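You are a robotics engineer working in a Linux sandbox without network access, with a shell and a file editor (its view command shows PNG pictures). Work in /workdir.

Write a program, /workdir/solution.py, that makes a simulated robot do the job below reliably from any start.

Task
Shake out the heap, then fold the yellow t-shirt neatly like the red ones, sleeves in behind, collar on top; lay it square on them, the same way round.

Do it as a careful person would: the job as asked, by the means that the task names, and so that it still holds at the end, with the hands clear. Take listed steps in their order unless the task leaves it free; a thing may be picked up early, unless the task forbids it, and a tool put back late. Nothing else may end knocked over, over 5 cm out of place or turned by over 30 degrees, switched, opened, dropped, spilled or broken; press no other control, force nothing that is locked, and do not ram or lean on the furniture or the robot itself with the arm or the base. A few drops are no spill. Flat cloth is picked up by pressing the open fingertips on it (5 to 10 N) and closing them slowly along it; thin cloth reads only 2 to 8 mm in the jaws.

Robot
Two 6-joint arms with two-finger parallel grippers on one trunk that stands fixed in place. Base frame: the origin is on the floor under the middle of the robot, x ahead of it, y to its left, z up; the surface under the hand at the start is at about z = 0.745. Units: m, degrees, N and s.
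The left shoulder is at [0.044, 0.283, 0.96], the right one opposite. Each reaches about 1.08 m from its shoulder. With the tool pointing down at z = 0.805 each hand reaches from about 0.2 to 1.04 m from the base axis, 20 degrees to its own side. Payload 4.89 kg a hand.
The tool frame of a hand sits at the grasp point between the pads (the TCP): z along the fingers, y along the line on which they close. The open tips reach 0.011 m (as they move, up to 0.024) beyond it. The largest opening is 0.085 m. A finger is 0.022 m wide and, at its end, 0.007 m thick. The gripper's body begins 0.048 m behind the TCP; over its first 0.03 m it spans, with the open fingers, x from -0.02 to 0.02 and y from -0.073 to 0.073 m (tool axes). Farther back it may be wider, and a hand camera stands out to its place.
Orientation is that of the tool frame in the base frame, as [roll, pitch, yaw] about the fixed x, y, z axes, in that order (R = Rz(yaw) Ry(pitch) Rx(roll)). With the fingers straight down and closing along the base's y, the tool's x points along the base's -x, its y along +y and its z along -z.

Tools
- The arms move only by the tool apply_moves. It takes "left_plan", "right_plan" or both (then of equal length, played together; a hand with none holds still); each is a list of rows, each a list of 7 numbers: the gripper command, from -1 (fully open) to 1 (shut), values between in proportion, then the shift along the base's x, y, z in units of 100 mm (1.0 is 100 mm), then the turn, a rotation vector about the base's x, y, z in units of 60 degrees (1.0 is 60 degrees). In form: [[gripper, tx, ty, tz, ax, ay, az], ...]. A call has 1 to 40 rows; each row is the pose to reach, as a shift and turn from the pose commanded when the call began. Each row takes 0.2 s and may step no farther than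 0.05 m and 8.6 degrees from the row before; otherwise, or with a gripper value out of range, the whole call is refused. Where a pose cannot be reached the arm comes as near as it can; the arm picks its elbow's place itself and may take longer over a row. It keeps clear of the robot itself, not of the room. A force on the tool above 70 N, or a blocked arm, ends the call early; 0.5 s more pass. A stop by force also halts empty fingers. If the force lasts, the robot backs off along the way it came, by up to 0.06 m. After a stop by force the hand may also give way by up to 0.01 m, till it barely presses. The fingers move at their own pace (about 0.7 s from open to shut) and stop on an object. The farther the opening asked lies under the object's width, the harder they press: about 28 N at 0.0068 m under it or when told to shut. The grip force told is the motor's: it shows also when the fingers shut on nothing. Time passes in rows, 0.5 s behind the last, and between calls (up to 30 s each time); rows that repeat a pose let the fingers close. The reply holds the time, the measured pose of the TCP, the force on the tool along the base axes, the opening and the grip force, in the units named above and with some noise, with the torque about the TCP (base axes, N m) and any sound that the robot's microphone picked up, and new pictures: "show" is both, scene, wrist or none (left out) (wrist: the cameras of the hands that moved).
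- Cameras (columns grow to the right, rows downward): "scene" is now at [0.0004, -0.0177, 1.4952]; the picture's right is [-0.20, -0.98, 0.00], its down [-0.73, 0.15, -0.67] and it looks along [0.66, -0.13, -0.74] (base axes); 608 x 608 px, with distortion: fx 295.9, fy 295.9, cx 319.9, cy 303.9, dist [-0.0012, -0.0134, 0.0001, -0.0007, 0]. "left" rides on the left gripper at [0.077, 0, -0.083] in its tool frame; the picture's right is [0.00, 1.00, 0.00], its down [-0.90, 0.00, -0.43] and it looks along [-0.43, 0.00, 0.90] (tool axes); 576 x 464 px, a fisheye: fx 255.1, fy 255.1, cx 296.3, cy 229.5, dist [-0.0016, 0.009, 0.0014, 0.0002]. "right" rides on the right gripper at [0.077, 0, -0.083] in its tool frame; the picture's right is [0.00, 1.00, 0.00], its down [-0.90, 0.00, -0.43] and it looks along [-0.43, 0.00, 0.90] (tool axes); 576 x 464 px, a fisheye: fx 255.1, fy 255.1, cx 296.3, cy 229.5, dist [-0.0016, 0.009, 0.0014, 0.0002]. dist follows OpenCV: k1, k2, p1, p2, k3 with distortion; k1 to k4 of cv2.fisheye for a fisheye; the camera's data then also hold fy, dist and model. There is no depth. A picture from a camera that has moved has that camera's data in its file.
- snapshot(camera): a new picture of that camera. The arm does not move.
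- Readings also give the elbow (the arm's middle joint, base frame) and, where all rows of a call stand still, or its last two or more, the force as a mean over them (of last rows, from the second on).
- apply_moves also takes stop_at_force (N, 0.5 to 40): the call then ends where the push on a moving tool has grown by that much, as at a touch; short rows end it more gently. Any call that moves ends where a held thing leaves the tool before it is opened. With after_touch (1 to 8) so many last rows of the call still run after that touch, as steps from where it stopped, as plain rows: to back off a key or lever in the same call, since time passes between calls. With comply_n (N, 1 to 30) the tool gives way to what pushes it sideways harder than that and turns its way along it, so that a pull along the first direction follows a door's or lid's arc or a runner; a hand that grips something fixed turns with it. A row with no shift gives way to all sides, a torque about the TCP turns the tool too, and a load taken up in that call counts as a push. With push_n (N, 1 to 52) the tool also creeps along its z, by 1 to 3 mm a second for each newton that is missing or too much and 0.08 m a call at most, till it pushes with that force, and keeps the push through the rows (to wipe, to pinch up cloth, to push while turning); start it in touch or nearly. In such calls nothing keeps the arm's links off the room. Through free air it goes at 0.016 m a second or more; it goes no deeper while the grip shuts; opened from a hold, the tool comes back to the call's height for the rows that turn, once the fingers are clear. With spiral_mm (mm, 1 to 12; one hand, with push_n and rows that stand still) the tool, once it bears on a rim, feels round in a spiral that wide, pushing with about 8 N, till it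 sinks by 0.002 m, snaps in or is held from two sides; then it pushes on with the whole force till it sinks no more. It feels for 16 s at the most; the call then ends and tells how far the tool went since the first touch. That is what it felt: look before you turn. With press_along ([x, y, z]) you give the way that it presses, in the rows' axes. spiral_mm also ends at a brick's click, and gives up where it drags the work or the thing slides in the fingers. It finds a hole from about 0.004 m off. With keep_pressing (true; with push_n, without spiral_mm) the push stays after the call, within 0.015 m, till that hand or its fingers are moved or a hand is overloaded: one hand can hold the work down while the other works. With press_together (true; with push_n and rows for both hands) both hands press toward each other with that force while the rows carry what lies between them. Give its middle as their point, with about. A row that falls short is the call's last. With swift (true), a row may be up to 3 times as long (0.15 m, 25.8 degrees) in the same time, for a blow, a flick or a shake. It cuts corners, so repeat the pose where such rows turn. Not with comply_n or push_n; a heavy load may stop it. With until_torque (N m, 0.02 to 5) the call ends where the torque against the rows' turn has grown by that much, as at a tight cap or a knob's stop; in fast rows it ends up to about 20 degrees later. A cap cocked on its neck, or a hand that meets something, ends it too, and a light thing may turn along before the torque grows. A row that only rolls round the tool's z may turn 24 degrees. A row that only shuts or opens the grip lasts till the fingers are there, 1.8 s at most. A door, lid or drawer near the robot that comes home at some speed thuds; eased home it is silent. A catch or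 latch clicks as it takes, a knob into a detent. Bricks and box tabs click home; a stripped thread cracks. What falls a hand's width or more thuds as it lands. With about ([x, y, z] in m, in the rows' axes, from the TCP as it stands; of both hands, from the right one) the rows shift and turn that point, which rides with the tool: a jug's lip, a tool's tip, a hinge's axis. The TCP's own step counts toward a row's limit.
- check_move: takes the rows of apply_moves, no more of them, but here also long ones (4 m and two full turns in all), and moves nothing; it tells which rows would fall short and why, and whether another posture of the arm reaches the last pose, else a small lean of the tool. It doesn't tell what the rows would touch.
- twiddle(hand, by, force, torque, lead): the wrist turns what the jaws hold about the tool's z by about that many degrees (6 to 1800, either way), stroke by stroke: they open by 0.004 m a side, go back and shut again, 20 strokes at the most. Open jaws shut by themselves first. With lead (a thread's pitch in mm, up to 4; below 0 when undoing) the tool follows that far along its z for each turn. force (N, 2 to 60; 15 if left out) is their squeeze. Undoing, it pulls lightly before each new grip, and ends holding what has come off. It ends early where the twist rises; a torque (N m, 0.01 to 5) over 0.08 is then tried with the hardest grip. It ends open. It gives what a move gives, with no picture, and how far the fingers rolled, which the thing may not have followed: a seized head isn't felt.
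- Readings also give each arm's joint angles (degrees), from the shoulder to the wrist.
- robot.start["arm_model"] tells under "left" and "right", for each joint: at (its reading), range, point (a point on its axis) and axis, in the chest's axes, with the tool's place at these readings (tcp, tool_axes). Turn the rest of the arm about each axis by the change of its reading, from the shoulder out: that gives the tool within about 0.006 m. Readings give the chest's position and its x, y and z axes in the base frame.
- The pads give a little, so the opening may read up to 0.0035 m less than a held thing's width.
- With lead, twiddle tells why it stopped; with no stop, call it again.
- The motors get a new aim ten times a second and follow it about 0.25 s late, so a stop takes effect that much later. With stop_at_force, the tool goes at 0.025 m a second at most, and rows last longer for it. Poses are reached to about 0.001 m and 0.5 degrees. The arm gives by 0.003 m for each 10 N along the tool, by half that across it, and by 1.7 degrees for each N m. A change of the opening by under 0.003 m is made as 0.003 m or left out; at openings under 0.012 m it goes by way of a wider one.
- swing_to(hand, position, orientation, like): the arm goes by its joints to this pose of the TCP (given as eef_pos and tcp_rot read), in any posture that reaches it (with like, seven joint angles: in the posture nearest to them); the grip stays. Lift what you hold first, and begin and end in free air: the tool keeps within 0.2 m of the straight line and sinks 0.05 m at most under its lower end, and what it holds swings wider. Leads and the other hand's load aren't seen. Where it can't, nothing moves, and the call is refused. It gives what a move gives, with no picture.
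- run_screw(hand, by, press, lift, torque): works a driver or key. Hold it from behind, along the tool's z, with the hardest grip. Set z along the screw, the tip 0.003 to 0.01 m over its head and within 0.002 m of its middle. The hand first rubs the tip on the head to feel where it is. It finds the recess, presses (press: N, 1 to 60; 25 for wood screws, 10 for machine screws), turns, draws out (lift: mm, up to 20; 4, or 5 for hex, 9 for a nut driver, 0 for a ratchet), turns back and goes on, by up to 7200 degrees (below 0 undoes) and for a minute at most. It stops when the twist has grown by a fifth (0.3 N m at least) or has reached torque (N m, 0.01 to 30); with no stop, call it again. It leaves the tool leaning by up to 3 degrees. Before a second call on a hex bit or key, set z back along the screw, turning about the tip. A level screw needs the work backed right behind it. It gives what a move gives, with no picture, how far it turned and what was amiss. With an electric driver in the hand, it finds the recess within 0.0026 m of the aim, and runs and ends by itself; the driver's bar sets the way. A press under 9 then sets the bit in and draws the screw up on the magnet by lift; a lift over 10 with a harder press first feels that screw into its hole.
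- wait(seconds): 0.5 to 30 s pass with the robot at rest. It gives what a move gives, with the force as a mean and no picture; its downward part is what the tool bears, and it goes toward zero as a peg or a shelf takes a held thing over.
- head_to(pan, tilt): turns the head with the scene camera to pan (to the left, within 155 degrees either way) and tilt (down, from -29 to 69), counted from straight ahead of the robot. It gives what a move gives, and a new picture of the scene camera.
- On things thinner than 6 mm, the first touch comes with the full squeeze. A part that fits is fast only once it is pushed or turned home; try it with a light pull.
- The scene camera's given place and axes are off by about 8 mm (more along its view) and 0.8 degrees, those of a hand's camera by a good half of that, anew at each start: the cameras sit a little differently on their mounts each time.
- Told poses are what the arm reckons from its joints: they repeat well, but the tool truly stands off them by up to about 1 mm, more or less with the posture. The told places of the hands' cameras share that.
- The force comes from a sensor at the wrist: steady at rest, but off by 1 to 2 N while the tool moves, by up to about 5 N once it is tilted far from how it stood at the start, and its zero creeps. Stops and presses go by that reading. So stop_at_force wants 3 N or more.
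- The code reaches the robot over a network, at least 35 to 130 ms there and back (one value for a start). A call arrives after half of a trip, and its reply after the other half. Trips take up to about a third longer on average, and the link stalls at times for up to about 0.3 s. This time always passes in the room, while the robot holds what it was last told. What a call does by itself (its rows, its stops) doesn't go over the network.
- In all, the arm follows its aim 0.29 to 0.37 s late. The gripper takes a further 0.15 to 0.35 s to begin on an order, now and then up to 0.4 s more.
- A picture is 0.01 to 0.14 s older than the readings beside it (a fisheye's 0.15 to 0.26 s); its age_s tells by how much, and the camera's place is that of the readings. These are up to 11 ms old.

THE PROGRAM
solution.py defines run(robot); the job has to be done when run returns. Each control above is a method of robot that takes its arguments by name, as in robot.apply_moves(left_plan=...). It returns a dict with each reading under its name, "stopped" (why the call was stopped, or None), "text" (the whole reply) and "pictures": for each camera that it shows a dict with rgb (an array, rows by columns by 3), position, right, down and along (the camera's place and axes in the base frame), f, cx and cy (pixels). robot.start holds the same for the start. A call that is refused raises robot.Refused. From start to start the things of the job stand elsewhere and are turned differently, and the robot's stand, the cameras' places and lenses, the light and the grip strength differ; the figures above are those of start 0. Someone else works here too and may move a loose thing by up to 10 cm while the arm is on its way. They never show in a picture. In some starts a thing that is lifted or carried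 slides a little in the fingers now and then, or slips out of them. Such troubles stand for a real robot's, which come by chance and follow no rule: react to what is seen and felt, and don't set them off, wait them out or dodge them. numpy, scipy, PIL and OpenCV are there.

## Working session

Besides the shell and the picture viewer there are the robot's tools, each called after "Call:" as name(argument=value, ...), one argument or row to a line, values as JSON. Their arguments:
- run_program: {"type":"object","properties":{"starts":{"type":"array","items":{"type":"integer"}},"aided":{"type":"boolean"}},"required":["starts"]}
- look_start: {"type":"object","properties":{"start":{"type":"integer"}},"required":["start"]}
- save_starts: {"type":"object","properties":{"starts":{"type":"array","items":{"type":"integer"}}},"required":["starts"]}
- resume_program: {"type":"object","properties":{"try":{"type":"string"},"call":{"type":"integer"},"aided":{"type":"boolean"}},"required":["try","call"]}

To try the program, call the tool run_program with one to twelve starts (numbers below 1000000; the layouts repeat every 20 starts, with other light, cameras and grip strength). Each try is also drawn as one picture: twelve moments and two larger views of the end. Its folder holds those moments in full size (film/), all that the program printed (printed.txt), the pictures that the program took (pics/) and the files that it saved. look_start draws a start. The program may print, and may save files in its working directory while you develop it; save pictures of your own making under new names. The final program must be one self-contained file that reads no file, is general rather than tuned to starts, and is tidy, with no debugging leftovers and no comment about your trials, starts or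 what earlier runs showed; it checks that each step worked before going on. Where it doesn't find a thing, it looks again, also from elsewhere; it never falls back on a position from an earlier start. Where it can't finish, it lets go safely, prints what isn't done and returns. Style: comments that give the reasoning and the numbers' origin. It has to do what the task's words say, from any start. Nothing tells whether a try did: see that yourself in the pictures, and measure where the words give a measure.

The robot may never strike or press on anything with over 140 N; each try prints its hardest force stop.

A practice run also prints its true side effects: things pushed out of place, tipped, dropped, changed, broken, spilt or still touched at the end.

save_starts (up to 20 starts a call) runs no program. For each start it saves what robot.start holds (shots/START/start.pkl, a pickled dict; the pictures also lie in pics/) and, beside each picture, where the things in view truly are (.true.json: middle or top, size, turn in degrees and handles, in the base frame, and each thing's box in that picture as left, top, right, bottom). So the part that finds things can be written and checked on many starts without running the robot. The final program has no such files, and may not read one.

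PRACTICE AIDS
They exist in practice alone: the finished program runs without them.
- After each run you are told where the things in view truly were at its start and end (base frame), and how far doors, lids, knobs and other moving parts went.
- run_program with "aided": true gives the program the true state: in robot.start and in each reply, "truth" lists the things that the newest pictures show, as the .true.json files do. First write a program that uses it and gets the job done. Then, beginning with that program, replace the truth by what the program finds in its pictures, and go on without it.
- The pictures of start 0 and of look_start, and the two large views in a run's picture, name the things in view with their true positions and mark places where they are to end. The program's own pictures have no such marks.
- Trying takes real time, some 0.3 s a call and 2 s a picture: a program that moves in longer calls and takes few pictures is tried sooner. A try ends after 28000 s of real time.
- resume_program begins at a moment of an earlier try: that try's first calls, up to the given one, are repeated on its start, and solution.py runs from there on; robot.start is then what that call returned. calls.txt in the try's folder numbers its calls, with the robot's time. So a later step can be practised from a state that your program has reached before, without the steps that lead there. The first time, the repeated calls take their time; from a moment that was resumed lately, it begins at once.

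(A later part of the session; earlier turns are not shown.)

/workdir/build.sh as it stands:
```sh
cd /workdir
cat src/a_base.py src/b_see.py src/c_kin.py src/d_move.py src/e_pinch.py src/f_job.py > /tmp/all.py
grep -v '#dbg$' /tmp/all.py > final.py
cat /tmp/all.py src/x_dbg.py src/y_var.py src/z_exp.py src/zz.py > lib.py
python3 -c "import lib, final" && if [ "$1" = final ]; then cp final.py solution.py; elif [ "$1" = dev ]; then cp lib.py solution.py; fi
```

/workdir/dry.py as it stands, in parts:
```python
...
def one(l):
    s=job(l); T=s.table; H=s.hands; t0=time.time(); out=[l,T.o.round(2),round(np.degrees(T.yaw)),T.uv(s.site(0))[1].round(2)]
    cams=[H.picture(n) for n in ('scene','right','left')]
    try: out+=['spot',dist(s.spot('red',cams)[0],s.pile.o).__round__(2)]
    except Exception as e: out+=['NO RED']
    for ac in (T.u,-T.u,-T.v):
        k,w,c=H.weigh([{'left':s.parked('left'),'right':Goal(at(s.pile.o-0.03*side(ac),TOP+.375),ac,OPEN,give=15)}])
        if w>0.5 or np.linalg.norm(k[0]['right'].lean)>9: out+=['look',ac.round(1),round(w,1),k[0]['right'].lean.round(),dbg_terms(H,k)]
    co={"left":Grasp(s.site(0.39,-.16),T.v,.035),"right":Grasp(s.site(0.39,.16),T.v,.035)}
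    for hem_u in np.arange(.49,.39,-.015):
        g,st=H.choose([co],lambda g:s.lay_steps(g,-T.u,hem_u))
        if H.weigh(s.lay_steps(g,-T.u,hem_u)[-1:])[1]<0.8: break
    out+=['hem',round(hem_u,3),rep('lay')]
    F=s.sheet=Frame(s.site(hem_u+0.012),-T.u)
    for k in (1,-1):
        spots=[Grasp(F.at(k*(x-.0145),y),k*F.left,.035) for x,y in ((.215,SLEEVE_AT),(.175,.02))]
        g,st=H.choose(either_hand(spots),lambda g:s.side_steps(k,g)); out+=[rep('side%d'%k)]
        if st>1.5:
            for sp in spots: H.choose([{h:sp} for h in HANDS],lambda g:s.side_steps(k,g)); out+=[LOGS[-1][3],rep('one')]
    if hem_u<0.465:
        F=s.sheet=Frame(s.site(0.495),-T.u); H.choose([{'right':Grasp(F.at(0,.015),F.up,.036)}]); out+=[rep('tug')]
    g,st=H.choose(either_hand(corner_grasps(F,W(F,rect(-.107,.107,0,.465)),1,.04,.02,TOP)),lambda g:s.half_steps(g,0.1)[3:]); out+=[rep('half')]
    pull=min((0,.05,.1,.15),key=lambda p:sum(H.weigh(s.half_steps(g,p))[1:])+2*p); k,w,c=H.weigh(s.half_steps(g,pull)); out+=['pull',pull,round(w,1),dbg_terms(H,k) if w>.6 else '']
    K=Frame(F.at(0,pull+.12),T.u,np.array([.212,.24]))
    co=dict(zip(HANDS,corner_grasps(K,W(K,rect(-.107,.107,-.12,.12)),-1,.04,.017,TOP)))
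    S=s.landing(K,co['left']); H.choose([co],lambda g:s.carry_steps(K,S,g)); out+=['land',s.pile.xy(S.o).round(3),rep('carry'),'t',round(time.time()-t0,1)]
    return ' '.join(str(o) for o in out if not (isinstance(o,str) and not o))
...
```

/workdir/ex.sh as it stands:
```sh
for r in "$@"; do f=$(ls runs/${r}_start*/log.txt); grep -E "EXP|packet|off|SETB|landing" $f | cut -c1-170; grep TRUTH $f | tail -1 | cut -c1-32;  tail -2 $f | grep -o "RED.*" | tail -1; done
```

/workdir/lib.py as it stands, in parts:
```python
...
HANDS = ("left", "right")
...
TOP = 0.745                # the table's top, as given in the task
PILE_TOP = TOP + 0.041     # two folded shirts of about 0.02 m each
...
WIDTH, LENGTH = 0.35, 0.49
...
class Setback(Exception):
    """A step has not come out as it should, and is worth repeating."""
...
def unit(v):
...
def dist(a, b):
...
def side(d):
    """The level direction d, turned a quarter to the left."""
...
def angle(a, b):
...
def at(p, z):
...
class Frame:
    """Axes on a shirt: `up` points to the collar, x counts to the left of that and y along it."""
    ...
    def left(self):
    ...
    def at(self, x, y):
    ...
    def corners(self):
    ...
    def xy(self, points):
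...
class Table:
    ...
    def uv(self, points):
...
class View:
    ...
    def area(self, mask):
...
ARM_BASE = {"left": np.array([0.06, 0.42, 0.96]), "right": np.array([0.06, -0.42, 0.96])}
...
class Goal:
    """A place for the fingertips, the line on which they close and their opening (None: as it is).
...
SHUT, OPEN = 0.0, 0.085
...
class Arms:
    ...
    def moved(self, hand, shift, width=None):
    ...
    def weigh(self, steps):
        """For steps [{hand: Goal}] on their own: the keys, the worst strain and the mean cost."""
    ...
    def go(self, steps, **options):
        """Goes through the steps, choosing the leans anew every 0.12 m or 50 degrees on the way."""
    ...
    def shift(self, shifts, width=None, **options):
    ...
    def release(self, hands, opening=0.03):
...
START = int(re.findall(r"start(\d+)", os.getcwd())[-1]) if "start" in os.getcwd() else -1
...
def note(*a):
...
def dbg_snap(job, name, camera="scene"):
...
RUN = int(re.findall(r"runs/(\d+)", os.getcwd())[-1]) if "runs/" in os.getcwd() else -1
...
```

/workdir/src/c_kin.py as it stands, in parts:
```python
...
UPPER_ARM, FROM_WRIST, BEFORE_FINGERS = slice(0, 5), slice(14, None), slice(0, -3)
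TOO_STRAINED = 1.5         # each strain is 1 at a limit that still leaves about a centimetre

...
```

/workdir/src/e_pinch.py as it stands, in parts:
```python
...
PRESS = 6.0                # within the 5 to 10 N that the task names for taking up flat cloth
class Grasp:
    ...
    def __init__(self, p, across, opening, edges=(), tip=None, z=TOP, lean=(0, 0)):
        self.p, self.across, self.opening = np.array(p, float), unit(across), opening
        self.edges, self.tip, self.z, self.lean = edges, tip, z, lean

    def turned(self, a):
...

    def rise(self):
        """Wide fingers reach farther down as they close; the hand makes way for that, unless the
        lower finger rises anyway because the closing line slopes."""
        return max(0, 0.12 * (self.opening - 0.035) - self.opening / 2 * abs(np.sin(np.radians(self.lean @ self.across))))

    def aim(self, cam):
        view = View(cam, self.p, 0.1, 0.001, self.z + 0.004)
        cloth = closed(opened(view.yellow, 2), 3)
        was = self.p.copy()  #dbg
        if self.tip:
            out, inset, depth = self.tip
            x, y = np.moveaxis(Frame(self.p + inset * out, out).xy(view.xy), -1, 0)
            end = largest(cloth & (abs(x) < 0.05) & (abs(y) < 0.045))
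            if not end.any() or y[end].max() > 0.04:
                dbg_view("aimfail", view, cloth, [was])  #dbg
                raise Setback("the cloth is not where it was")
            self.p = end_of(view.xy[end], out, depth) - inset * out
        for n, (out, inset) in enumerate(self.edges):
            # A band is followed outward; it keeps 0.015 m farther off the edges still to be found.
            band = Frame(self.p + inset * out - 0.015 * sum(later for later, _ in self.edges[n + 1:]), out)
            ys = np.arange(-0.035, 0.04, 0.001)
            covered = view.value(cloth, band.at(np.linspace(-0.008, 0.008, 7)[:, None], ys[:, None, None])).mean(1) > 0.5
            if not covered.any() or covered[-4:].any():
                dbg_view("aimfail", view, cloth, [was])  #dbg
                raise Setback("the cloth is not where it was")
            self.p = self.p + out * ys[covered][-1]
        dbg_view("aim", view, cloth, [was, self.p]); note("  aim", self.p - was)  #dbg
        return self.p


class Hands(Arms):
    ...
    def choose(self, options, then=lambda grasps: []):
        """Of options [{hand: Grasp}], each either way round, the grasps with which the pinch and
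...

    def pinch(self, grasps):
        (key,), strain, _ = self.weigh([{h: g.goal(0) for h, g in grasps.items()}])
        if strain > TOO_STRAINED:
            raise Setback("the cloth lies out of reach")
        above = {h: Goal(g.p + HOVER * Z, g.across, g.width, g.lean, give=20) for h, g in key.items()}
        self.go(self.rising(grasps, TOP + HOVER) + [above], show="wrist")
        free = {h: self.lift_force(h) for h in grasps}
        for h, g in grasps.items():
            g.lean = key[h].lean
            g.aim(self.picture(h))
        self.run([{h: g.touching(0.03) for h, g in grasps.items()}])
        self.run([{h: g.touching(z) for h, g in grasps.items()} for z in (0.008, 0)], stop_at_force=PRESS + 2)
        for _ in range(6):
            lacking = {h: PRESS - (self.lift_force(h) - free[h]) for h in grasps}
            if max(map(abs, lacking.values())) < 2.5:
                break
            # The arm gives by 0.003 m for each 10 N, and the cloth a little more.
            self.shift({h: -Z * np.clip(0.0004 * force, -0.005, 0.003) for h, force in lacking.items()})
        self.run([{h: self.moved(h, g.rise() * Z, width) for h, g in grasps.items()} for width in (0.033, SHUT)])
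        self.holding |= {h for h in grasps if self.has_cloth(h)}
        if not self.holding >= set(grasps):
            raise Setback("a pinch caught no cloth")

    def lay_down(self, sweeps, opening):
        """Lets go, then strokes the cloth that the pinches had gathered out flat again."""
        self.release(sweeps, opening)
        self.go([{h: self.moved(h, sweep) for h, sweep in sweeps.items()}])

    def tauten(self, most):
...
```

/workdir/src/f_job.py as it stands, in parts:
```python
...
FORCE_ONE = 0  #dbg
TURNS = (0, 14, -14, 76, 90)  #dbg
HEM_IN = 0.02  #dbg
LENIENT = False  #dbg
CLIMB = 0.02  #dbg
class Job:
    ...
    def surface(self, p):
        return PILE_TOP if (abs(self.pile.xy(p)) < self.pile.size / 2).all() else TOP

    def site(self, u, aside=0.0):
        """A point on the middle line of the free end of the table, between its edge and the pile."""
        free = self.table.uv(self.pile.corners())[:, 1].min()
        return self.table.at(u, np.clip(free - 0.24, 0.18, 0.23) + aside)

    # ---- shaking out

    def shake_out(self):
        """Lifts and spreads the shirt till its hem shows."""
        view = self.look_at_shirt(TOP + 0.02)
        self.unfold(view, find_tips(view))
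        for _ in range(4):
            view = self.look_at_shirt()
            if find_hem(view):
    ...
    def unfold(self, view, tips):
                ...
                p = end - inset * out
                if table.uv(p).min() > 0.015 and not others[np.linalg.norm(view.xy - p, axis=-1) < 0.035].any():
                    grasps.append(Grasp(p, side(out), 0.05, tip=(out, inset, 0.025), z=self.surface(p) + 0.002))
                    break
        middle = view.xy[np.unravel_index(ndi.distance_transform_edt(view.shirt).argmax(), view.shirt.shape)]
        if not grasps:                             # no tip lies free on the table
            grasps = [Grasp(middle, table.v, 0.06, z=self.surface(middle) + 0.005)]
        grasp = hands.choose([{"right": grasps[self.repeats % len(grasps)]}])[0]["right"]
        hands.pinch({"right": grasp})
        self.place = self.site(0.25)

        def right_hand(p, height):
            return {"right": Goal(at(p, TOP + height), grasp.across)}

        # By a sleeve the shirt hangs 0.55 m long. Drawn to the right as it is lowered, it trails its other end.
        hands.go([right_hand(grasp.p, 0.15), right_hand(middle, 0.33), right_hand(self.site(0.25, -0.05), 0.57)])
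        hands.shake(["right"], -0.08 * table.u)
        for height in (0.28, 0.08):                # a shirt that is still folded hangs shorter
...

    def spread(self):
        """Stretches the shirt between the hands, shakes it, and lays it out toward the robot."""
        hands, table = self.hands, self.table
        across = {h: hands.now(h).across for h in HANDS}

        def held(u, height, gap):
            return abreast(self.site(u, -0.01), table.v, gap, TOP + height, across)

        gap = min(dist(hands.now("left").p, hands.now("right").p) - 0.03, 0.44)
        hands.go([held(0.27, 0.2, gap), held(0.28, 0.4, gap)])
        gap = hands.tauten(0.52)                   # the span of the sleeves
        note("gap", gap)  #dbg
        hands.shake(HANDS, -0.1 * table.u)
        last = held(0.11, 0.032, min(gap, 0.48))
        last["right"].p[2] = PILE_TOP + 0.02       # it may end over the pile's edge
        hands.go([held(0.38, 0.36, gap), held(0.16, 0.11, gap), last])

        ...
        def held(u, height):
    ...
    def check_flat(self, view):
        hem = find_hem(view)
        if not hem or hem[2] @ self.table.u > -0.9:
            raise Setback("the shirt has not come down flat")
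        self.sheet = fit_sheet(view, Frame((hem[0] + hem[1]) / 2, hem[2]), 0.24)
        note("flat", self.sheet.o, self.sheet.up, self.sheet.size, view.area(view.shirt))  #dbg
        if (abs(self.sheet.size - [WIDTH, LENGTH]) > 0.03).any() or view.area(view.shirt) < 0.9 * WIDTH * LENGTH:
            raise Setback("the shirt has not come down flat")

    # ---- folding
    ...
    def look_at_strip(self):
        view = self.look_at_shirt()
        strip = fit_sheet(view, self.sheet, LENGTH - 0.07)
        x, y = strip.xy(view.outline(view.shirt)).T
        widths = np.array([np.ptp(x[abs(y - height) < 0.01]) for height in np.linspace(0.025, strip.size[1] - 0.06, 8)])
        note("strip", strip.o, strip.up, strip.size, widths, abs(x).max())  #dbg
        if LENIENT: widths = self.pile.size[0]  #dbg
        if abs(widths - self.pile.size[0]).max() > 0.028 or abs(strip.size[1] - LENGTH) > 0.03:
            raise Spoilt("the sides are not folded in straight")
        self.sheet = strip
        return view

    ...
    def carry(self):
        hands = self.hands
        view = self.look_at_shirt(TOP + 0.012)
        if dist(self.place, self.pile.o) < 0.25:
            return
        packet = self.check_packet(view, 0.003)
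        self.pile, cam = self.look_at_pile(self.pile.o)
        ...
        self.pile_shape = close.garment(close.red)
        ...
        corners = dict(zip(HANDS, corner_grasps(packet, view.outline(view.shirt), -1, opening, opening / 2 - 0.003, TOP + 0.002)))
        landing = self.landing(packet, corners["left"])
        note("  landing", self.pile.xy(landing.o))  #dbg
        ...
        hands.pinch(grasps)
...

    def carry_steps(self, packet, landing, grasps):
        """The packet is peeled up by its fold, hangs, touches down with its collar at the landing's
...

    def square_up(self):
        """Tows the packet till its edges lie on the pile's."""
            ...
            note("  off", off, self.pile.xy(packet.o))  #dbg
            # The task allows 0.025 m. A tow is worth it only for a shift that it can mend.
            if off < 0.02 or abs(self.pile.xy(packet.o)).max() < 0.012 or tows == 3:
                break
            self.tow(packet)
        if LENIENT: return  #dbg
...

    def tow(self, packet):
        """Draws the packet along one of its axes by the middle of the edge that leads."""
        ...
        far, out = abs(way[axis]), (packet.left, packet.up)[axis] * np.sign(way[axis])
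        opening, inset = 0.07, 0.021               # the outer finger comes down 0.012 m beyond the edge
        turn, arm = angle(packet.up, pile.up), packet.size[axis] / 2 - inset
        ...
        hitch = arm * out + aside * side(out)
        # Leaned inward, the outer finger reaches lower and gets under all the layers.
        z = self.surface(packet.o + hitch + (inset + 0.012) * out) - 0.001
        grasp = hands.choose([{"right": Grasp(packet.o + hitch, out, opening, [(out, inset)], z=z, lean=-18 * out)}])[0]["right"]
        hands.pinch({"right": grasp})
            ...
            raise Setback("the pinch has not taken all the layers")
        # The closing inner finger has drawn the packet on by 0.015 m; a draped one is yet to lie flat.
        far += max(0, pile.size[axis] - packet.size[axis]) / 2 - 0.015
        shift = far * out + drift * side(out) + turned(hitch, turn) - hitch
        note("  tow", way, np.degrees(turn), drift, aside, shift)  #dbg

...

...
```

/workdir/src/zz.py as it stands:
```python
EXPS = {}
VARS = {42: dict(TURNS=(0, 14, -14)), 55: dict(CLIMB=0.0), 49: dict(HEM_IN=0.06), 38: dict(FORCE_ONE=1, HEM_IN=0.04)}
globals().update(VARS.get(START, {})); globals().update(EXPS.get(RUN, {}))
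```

View /workdir/v/a.jpg

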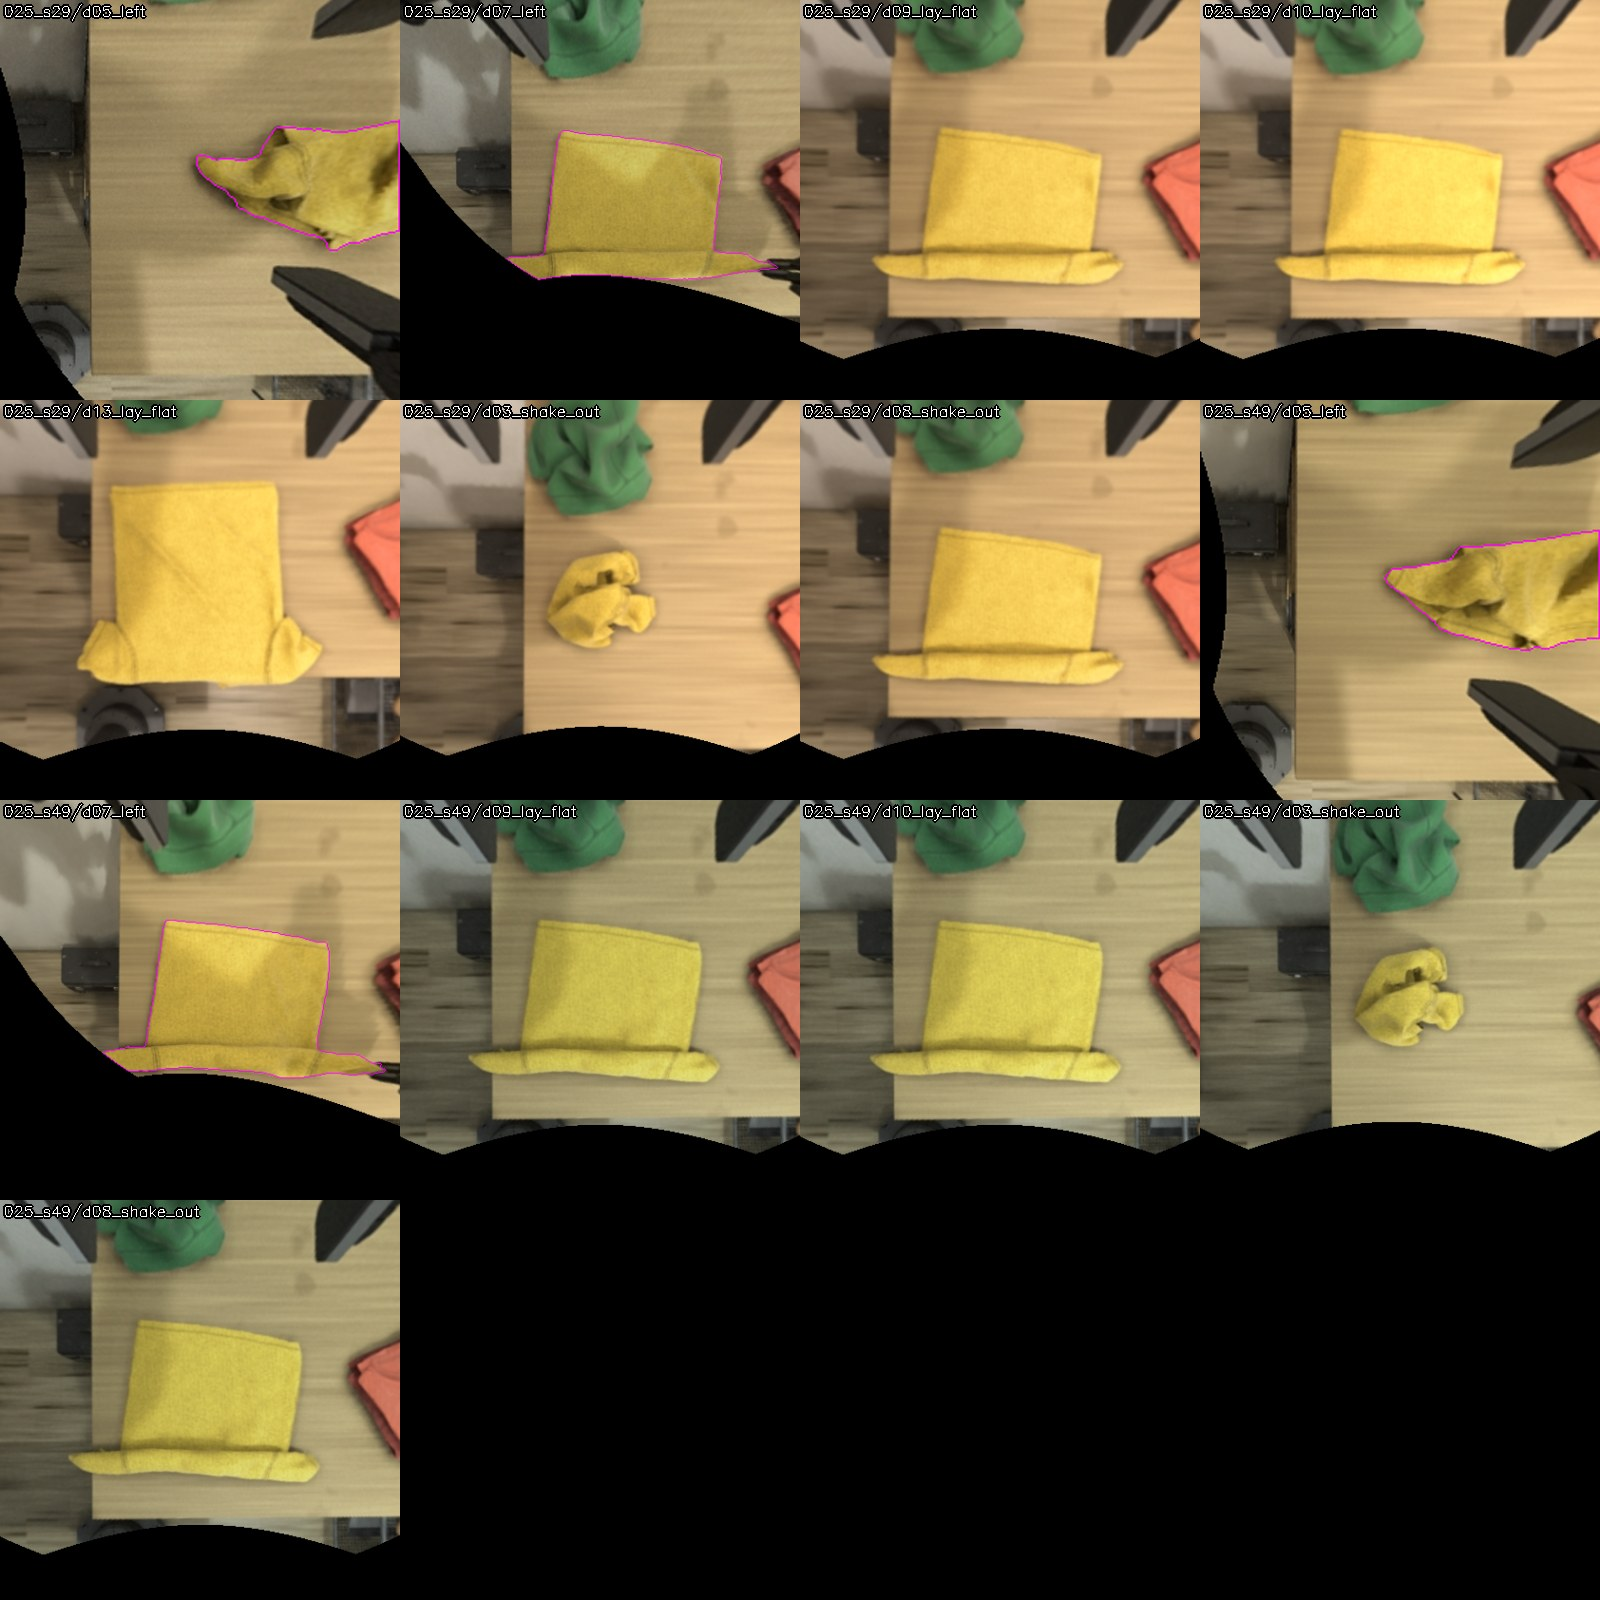

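```bash
cd /workdir && cat old/z_exp_tow.py | head -70; sh ex.sh 018 019 020 021 022 023 024; python3 mont.py 7 270 runs/0{18,19,20,21,22,23,24}_start37/d*final.png
```

```text
import pickle
RUN = int(re.findall(r"runs/(\d+)", os.getcwd())[-1]) if "runs/" in os.getcwd() else -1
STATES = {37: dict(table=([0.394, 0.018], 0.5), bias=[-0.001, -0.004], pile=([0.636, -0.631], [0.999, -0.052])),
          }
def restore(job):
    s = STATES[START]
    job.table = job.hands.table = Table(s["table"][0], np.radians(s["table"][1])); job.bias = np.array(s["bias"])
    job.pile = Frame(*s["pile"], np.array([0.208, 0.231])); job.pile.print_at = np.array([0.009, -0.059])
    g = (70 - np.arange(141)) * 0.002
    job.pile_shape = (abs(g[None]) < 0.104) & (abs(g[:, None]) < 0.1155)
    job.place = job.pile.o; job.step = "exp"
P = dict(opening=0.05, outer=0.006, lean=12, still=0.0, lift=0.063, sweep=0.035, slide=0.0, press=6.0, extra=0.0, rel=0.03, low=0.018)
def xtow(self, packet):
    hands, pile = self.hands, self.pile
    opening = P["opening"]; c = np.cos(np.radians(P["lean"]))
    inset = opening / 2 * c - P["outer"]
    way = packet.xy(pile.o); far, out = abs(way[0]), packet.left * np.sign(way[0])
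    turn, arm = angle(packet.up, pile.up), packet.size[0] / 2 - inset
    drift = np.clip((pile.o - packet.o) @ side(out), -0.25 * far, 0.25 * far)
    aside = np.clip((drift * arm - 0.0088 * turn) / far, -0.03, 0.03) * P.get("aside", 1) + P.get("y", 0) * (packet.up @ side(out))
    hitch = packet.o + arm * out + aside * side(out)
    z = P.get("z", PILE_TOP) - 0.001
    g = hands.choose([{"right": Grasp(hitch, out, opening, [(out, inset)], z=z, lean=-P["lean"] * out)}])[0]["right"]
    (key,), strain, _ = hands.weigh([{"right": g.goal(0)}]); k = key["right"]
    hands.go([{"right": Goal(k.p + HOVER * Z, k.across, k.width, k.lean, give=20)}], show="wrist")
    free = hands.lift_force("right"); g.lean = k.lean; g.aim(hands.reply["pictures"]["right"])
    edge = g.p + inset * out
    hands.run([{"right": g.touching(0.03)}])
    hands.run([{"right": g.touching(z)} for z in (0.008, 0)], stop_at_force=P["press"] + 2)
    for _ in range(6):
        lacking = P["press"] - (hands.lift_force("right") - free)
        if abs(lacking) < 2: break
        hands.shift({"right": -Z * np.clip(0.0005 * lacking, -0.005, 0.003)})
    p0 = hands.now("right")
    if P["slide"]:
        hands.go([{"right": hands.moved("right", at(-P["slide"] * out, 0))}], step=0.008, show="wrist")
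        dbg_raw(hands, "slid")
        p0 = hands.now("right")
    if P["still"]:
        n = 5; d = -P["still"] * (opening - 0.008) / 2 * (c * at(out, 0) - np.sin(np.radians(P["lean"])) * Z * P.get("follow", 0))
        hands.run([{"right": Goal(p0.p + d * max(0, i - 1) / n, p0.across, max(0, opening - (opening - 0.008) * i / n) if i < n else SHUT, p0.lean)} for i in range(1, n + 2)])
    hands.shift({"right": 0 * Z}, SHUT, show="wrist"); dbg_raw(hands, "shut")
    hands.holding.add("right")
    start = hands.now("right").p[:2]
    shift = (pile.o - packet.o) @ out + (pile.size[0] - packet.size[0]) / 2 + P["extra"]
    end = start + shift * out + drift * side(out) + turned(hitch - packet.o, turn) - (hitch - packet.o)
    lift = P["lift"]
    note("  tow", way, np.degrees(turn), drift, aside, lift, end - start)
    def towed(t, height):
        return {"right": Goal(at(start + t * (end - start), PILE_TOP + height), turned(g.across, t * turn), None, g.lean, give=20)}
    hands.go([towed(0, P["low"]), towed(0.2, lift), towed(0.6, lift)], step=0.015)
    dbg_snap(self, "mid")
    hands.go([towed(0.75, lift), towed(1, P["low"])], step=0.015)
    hands.lay_down({"right": at(P["sweep"] * turned(out, turn), 0.008)}, P["rel"])
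def dbg_raw(hands, name, h="right"):
    NPIC[0] += 1; cv2.imwrite("d%02d_%s.png" % (NPIC[0], name), hands.reply["pictures"][h]["rgb"][..., ::-1])
def measure(self):
    view = self.look(self.pile.o, PILE_TOP + 0.015)
    self.pile.o, self.pile.up = track_pile(view.cam, PILE_TOP - 0.006, self.pile, self.pile_shape)
    dbg_view("stack", view, None, lines=[self.pile.corners()])
    packet = self.check_packet(view, 0.03); note("  off", self.pile.xy(packet.o))
    return packet
def experiment(job):
    xtow(job, measure(job))
    measure(job)
EXPS = {}
_run = run
def run(robot):
    if robot.start["clock"] < 1: return _run(robot)
    job = Job(robot); restore(job); P.update(EXPS.get(RUN, {})); note("EXP", RUN, EXPS.get(RUN))
EXP 18 {'still': 1.0}
packet [0.608, -0.507] 2.645 [0.18, 0.221] out 0.005 fill 0.969 print [0.02, -0.061]
  off [0.123, -0.034]
packet [0.635, -0.622] 6.077 [0.225, 0.233] out 0.004 fill 0.926 print [0.028, -0.065]
  off [-0.002, -0.002]
TRUTH final open 0.28 top 0.825 
RED [0.639, -0.628]
EXP 19 {'opening': 0.035, 'rel': 0.022}
packet [0.608, -0.507] 4.113 [0.18, 0.22] out 0.003 fill 0.971 print [0.02, -0.061]
  off [0.122, -0.035]
packet [0.632, -0.589] 94.948 [0.184, 0.3] out 0.012 fill 0.821 print [0.012, -0.028]
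SETBACK Spoilt('the shirt is not folded neatly')
TRUTH final open 0.29 top 0.826 
RED [0.639, -0.628]
EXP 20 {'lift': 0.022}
packet [0.608, -0.507] 4.113 [0.18, 0.22] out 0.003 fill 0.971 print [0.02, -0.061]
  off [0.122, -0.035]
packet [0.631, -0.638] 4.963 [0.226, 0.23] out 0.004 fill 0.945 print [0.023, -0.063]
  off [-0.007, -0.0]
TRUTH final open 0.28 top 0.821 
RED [0.64, -0.634]
EXP 21 {'lean': 40, 'opening': 0.05, 'outer': 0.015, 'slide': 0.025, 'press': 3, 'low': 0.03}
packet [0.608, -0.507] 4.113 [0.18, 0.22] out 0.003 fill 0.971 print [0.02, -0.061]
  off [0.122, -0.035]
packet [0.636, -0.628] 2.691 [0.226, 0.235] out 0.004 fill 0.939 print [0.023, -0.065]
  off [-0.001, 0.001]
TRUTH final open 0.28 top 0.825 
RED [0.639, -0.624]
EXP 22 {'lean': 25, 'outer': 0.01, 'slide': 0.01, 'press': 4, 'low': 0.022, 'lift': 0.03, 'aside': 0, 'y': -0.015}
packet [0.608, -0.507] 2.674 [0.18, 0.221] out 0.004 fill 0.972 print [0.02, -0.061]
  off [0.123, -0.032]
packet [0.624, -0.634] 12.216 [0.224, 0.233] out 0.005 fill 0.933 print [0.023, -0.066]
  off [0.001, -0.012]
TRUTH final open 0.28 top 0.824 
RED [0.641, -0.635]
EXP 23 {'lean': 25, 'outer': 0.01, 'slide': 0.01, 'press': 4, 'low': 0.022, 'lift': 0.03, 'sweep': 0.001, 'rel': 0.045}
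packet [0.608, -0.507] 2.674 [0.18, 0.221] out 0.004 fill 0.972 print [0.02, -0.061]
  off [0.123, -0.032]
packet [0.635, -0.634] 3.159 [0.222, 0.238] out 0.006 fill 0.94 print [0.023, -0.065]
  off [-0.003, 0.001]
TRUTH final open 0.28 top 0.824 
RED [0.639, -0.628]
EXP 24 {'lean': 18, 'outer': 0.01, 'slide': 0.01, 'press': 4, 'low': 0.022, 'lift': 0.03, 'opening': 0.07, 'rel': 0.04, 'aside': 0}
packet [0.608, -0.507] 4.113 [0.18, 0.22] out 0.003 fill 0.971 print [0.02, -0.061]
  off [0.122, -0.035]
packet [0.625, -0.635] -1.213 [0.218, 0.231] out 0.008 fill 0.947 print [0.011, -0.062]
  off [-0.005, -0.007]
TRUTH final open 0.27 top 0.824 
RED [0.639, -0.63]
```

View /workdir/v/a.jpg

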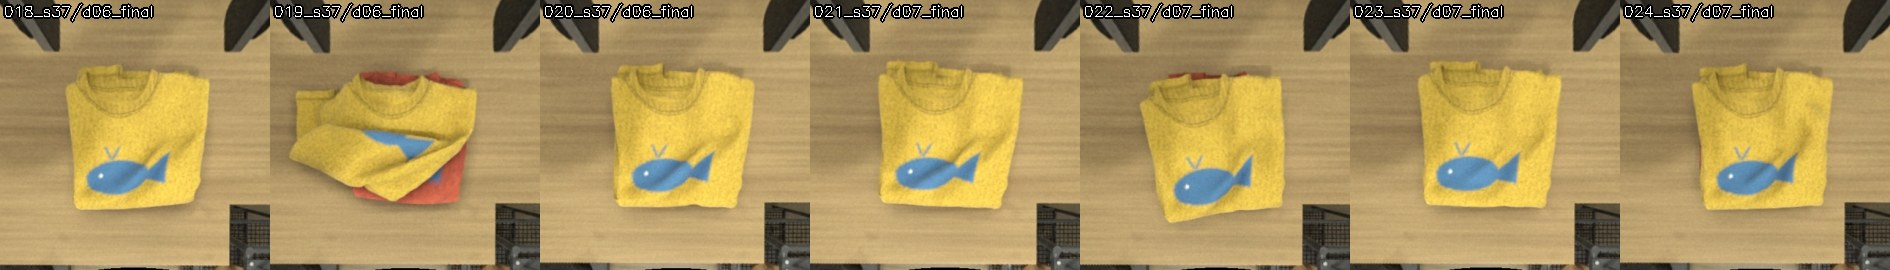

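```bash
cd /workdir && cat > ed.py <<'E'
def sub(p,a,b):
    p='src/'+p; s=open(p).read(); assert s.count(a)==1,(p,s.count(a),a); open(p,'w').write(s.replace(a,b))
def between(p,a,b,new):
    p='src/'+p; s=open(p).read(); i=s.index(a); j=s.index(b,i); open(p,'w').write(s[:i]+new+s[j:])
E
python3 - <<'E'
from ed import *
between('e_pinch.py','    def rise(self):','    def aim(self, cam):','')
sub('e_pinch.py','    def pinch(self, grasps):\n','''    def pinch(self, grasps, press=PRESS, shove=None):
        """Presses the open fingertips on the cloth, slides them by `shove` if given, and shuts them."""
''')
sub('e_pinch.py','stop_at_force=PRESS + 2','stop_at_force=press + 2')
sub('e_pinch.py','{h: PRESS - (self','{h: press - (self')
sub('e_pinch.py','''        self.run([{h: self.moved(h, g.rise() * Z, width) for h, g in grasps.items()} for width in (0.033, SHUT)])
''','''        if shove is not None:
            self.shift({h: shove for h in grasps}, step=0.008)
        self.shift({h: 0 * Z for h in grasps}, SHUT)
''')
sub('e_pinch.py','''        """Lets go, then strokes the cloth that the pinches had gathered out flat again."""
        self.release(sweeps, opening)
        self.go([{h: self.moved(h, sweep) for h, sweep in sweeps.items()}])
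''','''        """Lets go, strokes the cloth that the pinches had gathered out flat again, and slopes away,
        since a finger that rose at once could lift the edge with it."""
        self.release(sweeps, opening)
        self.go([{h: self.moved(h, sweep + t * (0.025 * unit(sweep) + 0.015 * Z)) for h, sweep in sweeps.items()} for t in (0, 1)])
''')
between('f_job.py','        landing = self.landing(packet, corners["left"])','    def square_up(self):','''        landing, slant = self.landing(packet, corners["left"])
        note("  landing", self.pile.xy(landing.o), np.degrees(angle(self.pile.up, landing.up)), "slant", np.degrees(slant))  #dbg

        def then(grasps):
            return self.peel_steps(packet, grasps) + self.drape_steps(packet, landing, slant, grasps)

        grasps = hands.choose([corners], then)[0]
        hands.pinch(grasps)
        steps = then(grasps)
        hands.go(steps[:4], step=0.035)
        dbg_snap(self, "hang")  #dbg
        self.place = landing.o
        hands.go(steps[4:6], step=0.025); dbg_snap(self, "drape"); steps = steps[2:]  #dbg
        hands.go(steps[4:], step=0.025)
        hands.lay_down({h: at(-0.03 * landing.up, 0.012) for h in HANDS}, 0.025)

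    def peel_steps(self, packet, grasps):
        """The packet is peeled up by its fold till it hangs higher than the pile."""
        hang = packet.size[1] - grasps["left"].opening + 0.008
        return [{h: Goal(at(g.p + along * packet.up, z), g.across, None, g.lean) for h, g in grasps.items()}
                for along, z in ((0.02, TOP + 0.07), (0.1, TOP + hang - 0.03), (0.15, PILE_TOP + hang + 0.02))]

    def drape_steps(self, packet, landing, slant, grasps):
        """The hanging packet touches down at the landing's far edge, and is laid toward the near one.

        With a slant it hangs tilted by that angle, touches down with its far left corner, and is
        laid obliquely. The left hand then need not reach as far as the place of that corner.
        """
        steps, ahead = [{} for _ in range(5)], turned(landing.up, slant)
        top = max(self.surface(landing.at(x, 0)) for x in (-0.09, 0.09)) + 0.014
        for h, g in grasps.items():
            x, hang = packet.xy(g.p)[0], packet.size[1] - g.opening + 0.008
            end = landing.at(x, g.opening - 0.012 - self.pile.size[1] / 2)
            run = self.pile.size[1] - g.opening + 0.022
            scale = np.cos(slant) + np.sin(slant) * (packet.size[0] / 2 - x) / hang
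            path = ((run, hang + 0.006, 1), (run - 0.005, hang - 0.019, 1), (run - 0.06, hang - 0.074, 0.8), (0.04, 0.051, 0.3), (0, 0, 0))
            for step, (along, height, share) in zip(steps, path):
                turn = angle(packet.up, landing.up) + share * slant
                step[h] = Goal(at(end + scale * along * ahead, top + scale * height), turned(g.across, turn), None,
                               turned(g.lean, turn) - np.degrees(share * slant) * side(ahead))
        return steps

    def landing(self, packet, left):
        """The place nearest to the pile on which the left hand can drape the packet, and the slant.

        The end with the fold may fall 0.02 m shorter than the collar's: it is the narrower one. A
        packet that has to be towed lies either well up on the pile, or so far off that the towing
        hand fits in between.
        """
        pile = self.pile
        nearer = unit(ARM_BASE["left"][:2] - pile.o)
        for short, shorter in itertools.product(np.r_[0:0.155:0.01, 0.27:0.4:0.015], (0, 0.01, 0.02)):
            place = Frame(pile.o + (short + shorter / 2) * nearer, pile.size[1] * pile.up - shorter * nearer)
            rated = []
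            for slant, turn in itertools.product(np.radians(SLANTS), (0, np.pi)):
                strain, cost = self.hands.weigh(self.drape_steps(packet, place, slant, {"left": left.turned(turn)})[::2])[1:]
                if strain < 1:
                    rated.append((cost + SLANT_COST * slant, slant))
            if rated:
                return place, min(rated)[1]
        raise Setback("both hands cannot come near the pile")

''')
between('f_job.py','            # The task allows 0.025 m. A tow','            self.tow(packet)','''            # The task allows 0.025 m. A tow ruffles the packet, and can only mend a shift of the whole.
            if off < 0.024 or abs(self.pile.xy(packet.o)).max() < 0.015 or tows == 3:
                break
''')
sub('f_job.py','''opening, inset = 0.07, 0.021               # the outer finger comes down 0.012 m beyond the edge''','''opening, inset = 0.05, 0.013               # the outer finger comes down 0.01 m beyond the edge''')
sub('f_job.py','''        # Leaned inward, the outer finger reaches lower and gets under all the layers.''','''        # Leaned and shoved inward, the outer finger reaches lower and gets under all the layers.''')
sub('f_job.py','lean=-18 * out','lean=-25 * out')
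sub('f_job.py','''        hands.pinch({"right": grasp})
        note("  hitch"''','''        hands.pinch({"right": grasp}, 5.0, at(-0.012 * out, 0))
        note("  hitch"''')
sub('f_job.py','''        # The closing inner finger has drawn the packet on by 0.015 m; a draped one is yet to lie flat.
        far += max(0, pile.size[axis] - packet.size[axis]) / 2 - 0.015
''','''        far += max(0, pile.size[axis] - packet.size[axis]) / 2 - 0.012     # a draped packet is yet to lie flat
''')
sub('f_job.py','TURNS = (0, 14, -14, 76, 90)  #dbg\n','SLANTS, SLANT_COST = (0, 10, 20, 30), 0.6  #dbg\n')
sub('f_job.py','''    def spread(self):
        """Stretches the shirt between the hands, shakes it, and lays it out toward the robot."""''','''    def spread(self):
        """Stretches the shirt between the hands, shakes it, and lays it out toward the robot."""''')
s=open('dry.py').read()
s=s.replace("S=s.landing(K,co['left']); H.choose([co],lambda g:s.carry_steps(K,S,g)); out+=['land',s.pile.xy(S.o).round(3),","S,al=s.landing(K,co['left']); H.choose([co],lambda g:s.peel_steps(K,g)+s.drape_steps(K,S,al,g)); out+=['land',s.pile.xy(S.o).round(3),round(np.degrees(al)),")
open('dry.py','w').write(s)
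E
sh build.sh; python3 dry.py 0 1 2 3 4 5 6 7 8 9 10 11 12 13 14 15 17 18 19
```

```text
multiprocessing.pool.RemoteTraceback: 
"""
Traceback (most recent call last):
  File "/workdir/dry.py", line 40, in one
    S,al=s.landing(K,co['left']); H.choose([co],lambda g:s.peel_steps(K,g)+s.drape_steps(K,S,al,g)); out+=['land',s.pile.xy(S.o).round(3),round(np.degrees(al)),rep('carry'),'t',round(time.time()-t0,1)]
         ~~~~~~~~~^^^^^^^^^^^^^^
  File "/workdir/lib.py", line 1251, in landing
    strain, cost = self.hands.weigh(self.drape_steps(packet, place, slant, {"left": left.turned(turn)})[::2])[1:]
                                    ~~~~~~~~~~~~~~~~^^^^^^^^^^^^^^^^^^^^^^^^^^^^^^^^^^^^^^^^^^^^^^^^^^^
  File "/workdir/lib.py", line 1235, in drape_steps
    turned(g.lean, turn) - np.degrees(share * slant) * side(ahead))
    ~~~~~~^^^^^^^^^^^^^^
  File "/workdir/lib.py", line 66, in turned
    return d * np.cos(a) + side(d) * np.sin(a)
           ~~^~~~~~~~~~~
TypeError: can't multiply sequence by non-int of type 'numpy.float64'
"""

The above exception was the direct cause of the following exception:

Traceback (most recent call last):
  File "/workdir/dry.py", line 44, in <module>
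    for r in Pool(2).imap(one,list(map(int,sys.argv[1:]))): print(r)
             ~~~~~~~~~~~~^^^^^^^^^^^^^^^^^^^^^^^^^^^^^^^^^
TypeError: can't multiply sequence by non-int of type 'numpy.float64'
```

```bash
cd /workdir && python3 - <<'E'
from ed import *
sub('e_pinch.py','self.edges, self.tip, self.z, self.lean = edges, tip, z, lean','self.edges, self.tip, self.z, self.lean = edges, tip, z, np.asarray(lean, float)')
E
sh build.sh; python3 dry.py 0 1 2 3 4 5 6 7 8 9 10 11 12 13 14 15 17 18 19
```

```text
0 [0.35 0.11] 0 0.23 spot 0.02 hem 0.49 pull 0 0.0 land [0. 0.] 20 t 9.2
1 [0.45 0.22] 0 0.23 spot 0.01 hem 0.49 pull 0 0.0 land [0. 0.] 20 t 10.1
2 [0.4  0.08] 0 0.2 spot 0.01 hem 0.49 pull 0 0.0 land [0. 0.] 30 t 11.3
3 [0.4  0.07] -1 0.23 spot 0.01 hem 0.49 pull 0 0.0 land [ 0.005 -0.   ] 20 carry 1.0 {'ltop': (0.8, 9)} skew 0.0 t 9.6
4 [0.23 0.11] 0 0.23 spot 0.02 hem 0.49 pull 0 0.0 land [0. 0.] 30 t 9.7
5 [0.3  0.16] 0 0.22 spot 0.02 hem 0.49 pull 0 0.0 land [0. 0.] 0 t 10.8
6 [0.39 0.17] 0 0.23 spot 0.01 hem 0.49 pull 0 0.0 land [0. 0.] 10 t 8.2
7 [0.35 0.21] 0 0.21 spot 0.01 hem 0.49 pull 0 0.0 land [0. 0.] 0 t 7.7
8 [0.19 0.17] 0 0.23 spot 0.01 hem 0.49 pull 0 0.0 land [0. 0.] 0 t 6.1
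9 [ 0.44 -0.18] 0 0.23 spot 0.01 hem 0.43 lay 1.1 {'lspan': (0.9, 1)} skew 0.0 side1 8.5 {'lspan': (7.8, 1), 'ltop': (0.7, 1)} skew -0.8 ['right'] ['right'] pull 0.1 0.1 land [0.275 0.007] 10 carry 0.7 {'lspan': (0.6, 9)} skew 0.0 t 17.0
10 [0.24 0.41] 0 0.23 spot 0.02 hem 0.49 side-1 0.8 {'crowd': (0.5, 0)} skew 0.0 pull 0 0.0 land [0. 0.] 0 t 5.2
11 [0.4  0.18] 0 0.23 spot 0.0 hem 0.49 pull 0 0.0 land [0. 0.] 10 t 5.0
12 [0.19 0.06] 0 0.23 spot 0.01 hem 0.49 pull 0 0.0 land [0. 0.] 20 t 8.0
13 [0.26 0.12] 0 0.23 spot 0.02 hem 0.49 pull 0 0.0 land [0. 0.] 10 t 7.9
14 [0.35 0.32] 0 0.23 spot 0.01 hem 0.49 pull 0 0.0 land [0. 0.] 0 t 7.6
15 [0.45 0.06] 0 0.23 spot 0.02 hem 0.49 pull 0 0.0 land [ 0.042 -0.043] 30 carry 0.7 {'lspan': (0.7, 5)} skew 0.0 t 7.4
17 [0.4  0.02] 0 0.23 spot 0.02 hem 0.49 side1 0.7 {'crowd': (0.5, 0)} skew 0.0 pull 0 0.0 land [ 0.004 -0.003] 30 carry 0.8 {'lspan': (0.5, 5), 'ltop': (0.4, 9)} skew 0.0 t 7.2
18 [ 0.37 -0.1 ] 45 0.23 spot 0.01 look [0.7 0.7] 0.0 [25.  0.] {} look [-0.7 -0.7] 0.2 [16.  0.] {} look [-0.7  0.7] 0.0 [25.  0.] {} hem 0.49 side1 0.9 {'lspan': (0.8, 1), 'lshelf': (0.4, 3)} skew -0.8 pull 0.05 0.0 land [ 0.005 -0.002] 30 carry 0.3 {} skew -0.8 t 12.5
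19 [0.45 0.12] 0 0.22 spot 0.01 hem 0.49 pull 0 0.0 land [0. 0.] 10 t 7.4
```

```bash
cd /workdir && python3 - <<'E'
from ed import *
between('f_job.py','''        """A point on the middle line of the free end''','    # ---- shaking out','''        """A point on the middle line of the table's free end.

        That line keeps the sleeves (0.24 m from it) between the table's edge and the pile. Where it
        can't, or the hem's corner would lie too far for the left arm, one sleeve hangs over the edge.
        """
        free = self.table.uv(self.pile.corners())[:, 1].min()
        beyond = dist(self.table.at(LENGTH, 0.23 - WIDTH / 2), ARM_BASE["left"][:2]) - REACH
        return self.table.at(u, np.clip(min(free - 0.24, 0.23 - beyond), 0.19, 0.23) + aside)

''')
sub('c_kin.py','TOO_STRAINED = 1.5','REACH = 1.0                # from those axes, the table can be pinched this far away without strain\nTOO_STRAINED = 1.5')
sub('f_job.py','''        last = held(0.11, 0.032, min(gap, 0.48))
''','''        # The hem comes down 0.4 m from the front edge, or nearer if the left hand could not take it there.
        nearer = np.clip(dist(self.site(0.4, -0.12), ARM_BASE["left"][:2]) - REACH + 0.015, 0, 0.05)
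        last = held(0.11 - nearer, 0.032, min(gap, 0.48))
''')
sub('f_job.py','[held(0.38, 0.36, gap), held(0.16, 0.11, gap), last]','[held(0.38 - nearer, 0.36, gap), held(0.16 - nearer, 0.11, gap), last]')
sub('f_job.py','''        if (abs(self.sheet.size - [WIDTH, LENGTH]) > 0.03).any() or view.area(view.shirt) < 0.9 * WIDTH * LENGTH:
            raise Setback("the shirt has not come down flat")
''','''        if (abs(self.sheet.size[0] - WIDTH) > 0.03 or not self.at_full_length(self.sheet)
                or view.area(view.shirt) < 0.92 * self.sheet.size.prod()):
            raise Setback("the shirt has not come down flat")

    def at_full_length(self, sheet):
        """What hangs over the table's front edge does not show from above."""
        return min(LENGTH, self.table.uv(sheet.o)[0]) - 0.03 < sheet.size[1] < LENGTH + 0.03
''')
sub('f_job.py','or abs(strip.size[1] - LENGTH) > 0.03:','or not self.at_full_length(strip):')
open('src/zz.py','w').write('''EXPS = {}
VARS = {55: dict(SLANTS=(40,)), 75: dict(SLANTS=(48,)), 29: dict(CLIMB=0.03), 49: dict(CLIMB=0.09, HEM_IN=0.04)}
globals().update(VARS.get(START, {})); globals().update(EXPS.get(RUN, {}))
''')
E
sh build.sh dev; python3 dry.py 9 2 15
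```

```text
9 [ 0.44 -0.18] 0 0.19 spot 0.01 hem 0.46 side1 5.1 {'lspan': (4.4, 1), 'ltop': (0.7, 1)} skew -0.8 ['right'] ['right'] pull 0.1 0.0 land [0.275 0.007] 10 carry 0.7 {'lspan': (0.6, 9)} skew 0.0 t 28.2
2 [0.4  0.08] 0 0.2 spot 0.01 hem 0.49 pull 0 0.0 land [0. 0.] 30 t 10.8
15 [0.45 0.06] 0 0.23 spot 0.02 hem 0.49 pull 0 0.0 land [ 0.042 -0.043] 30 carry 0.7 {'lspan': (0.7, 5)} skew 0.0 t 14.9
```

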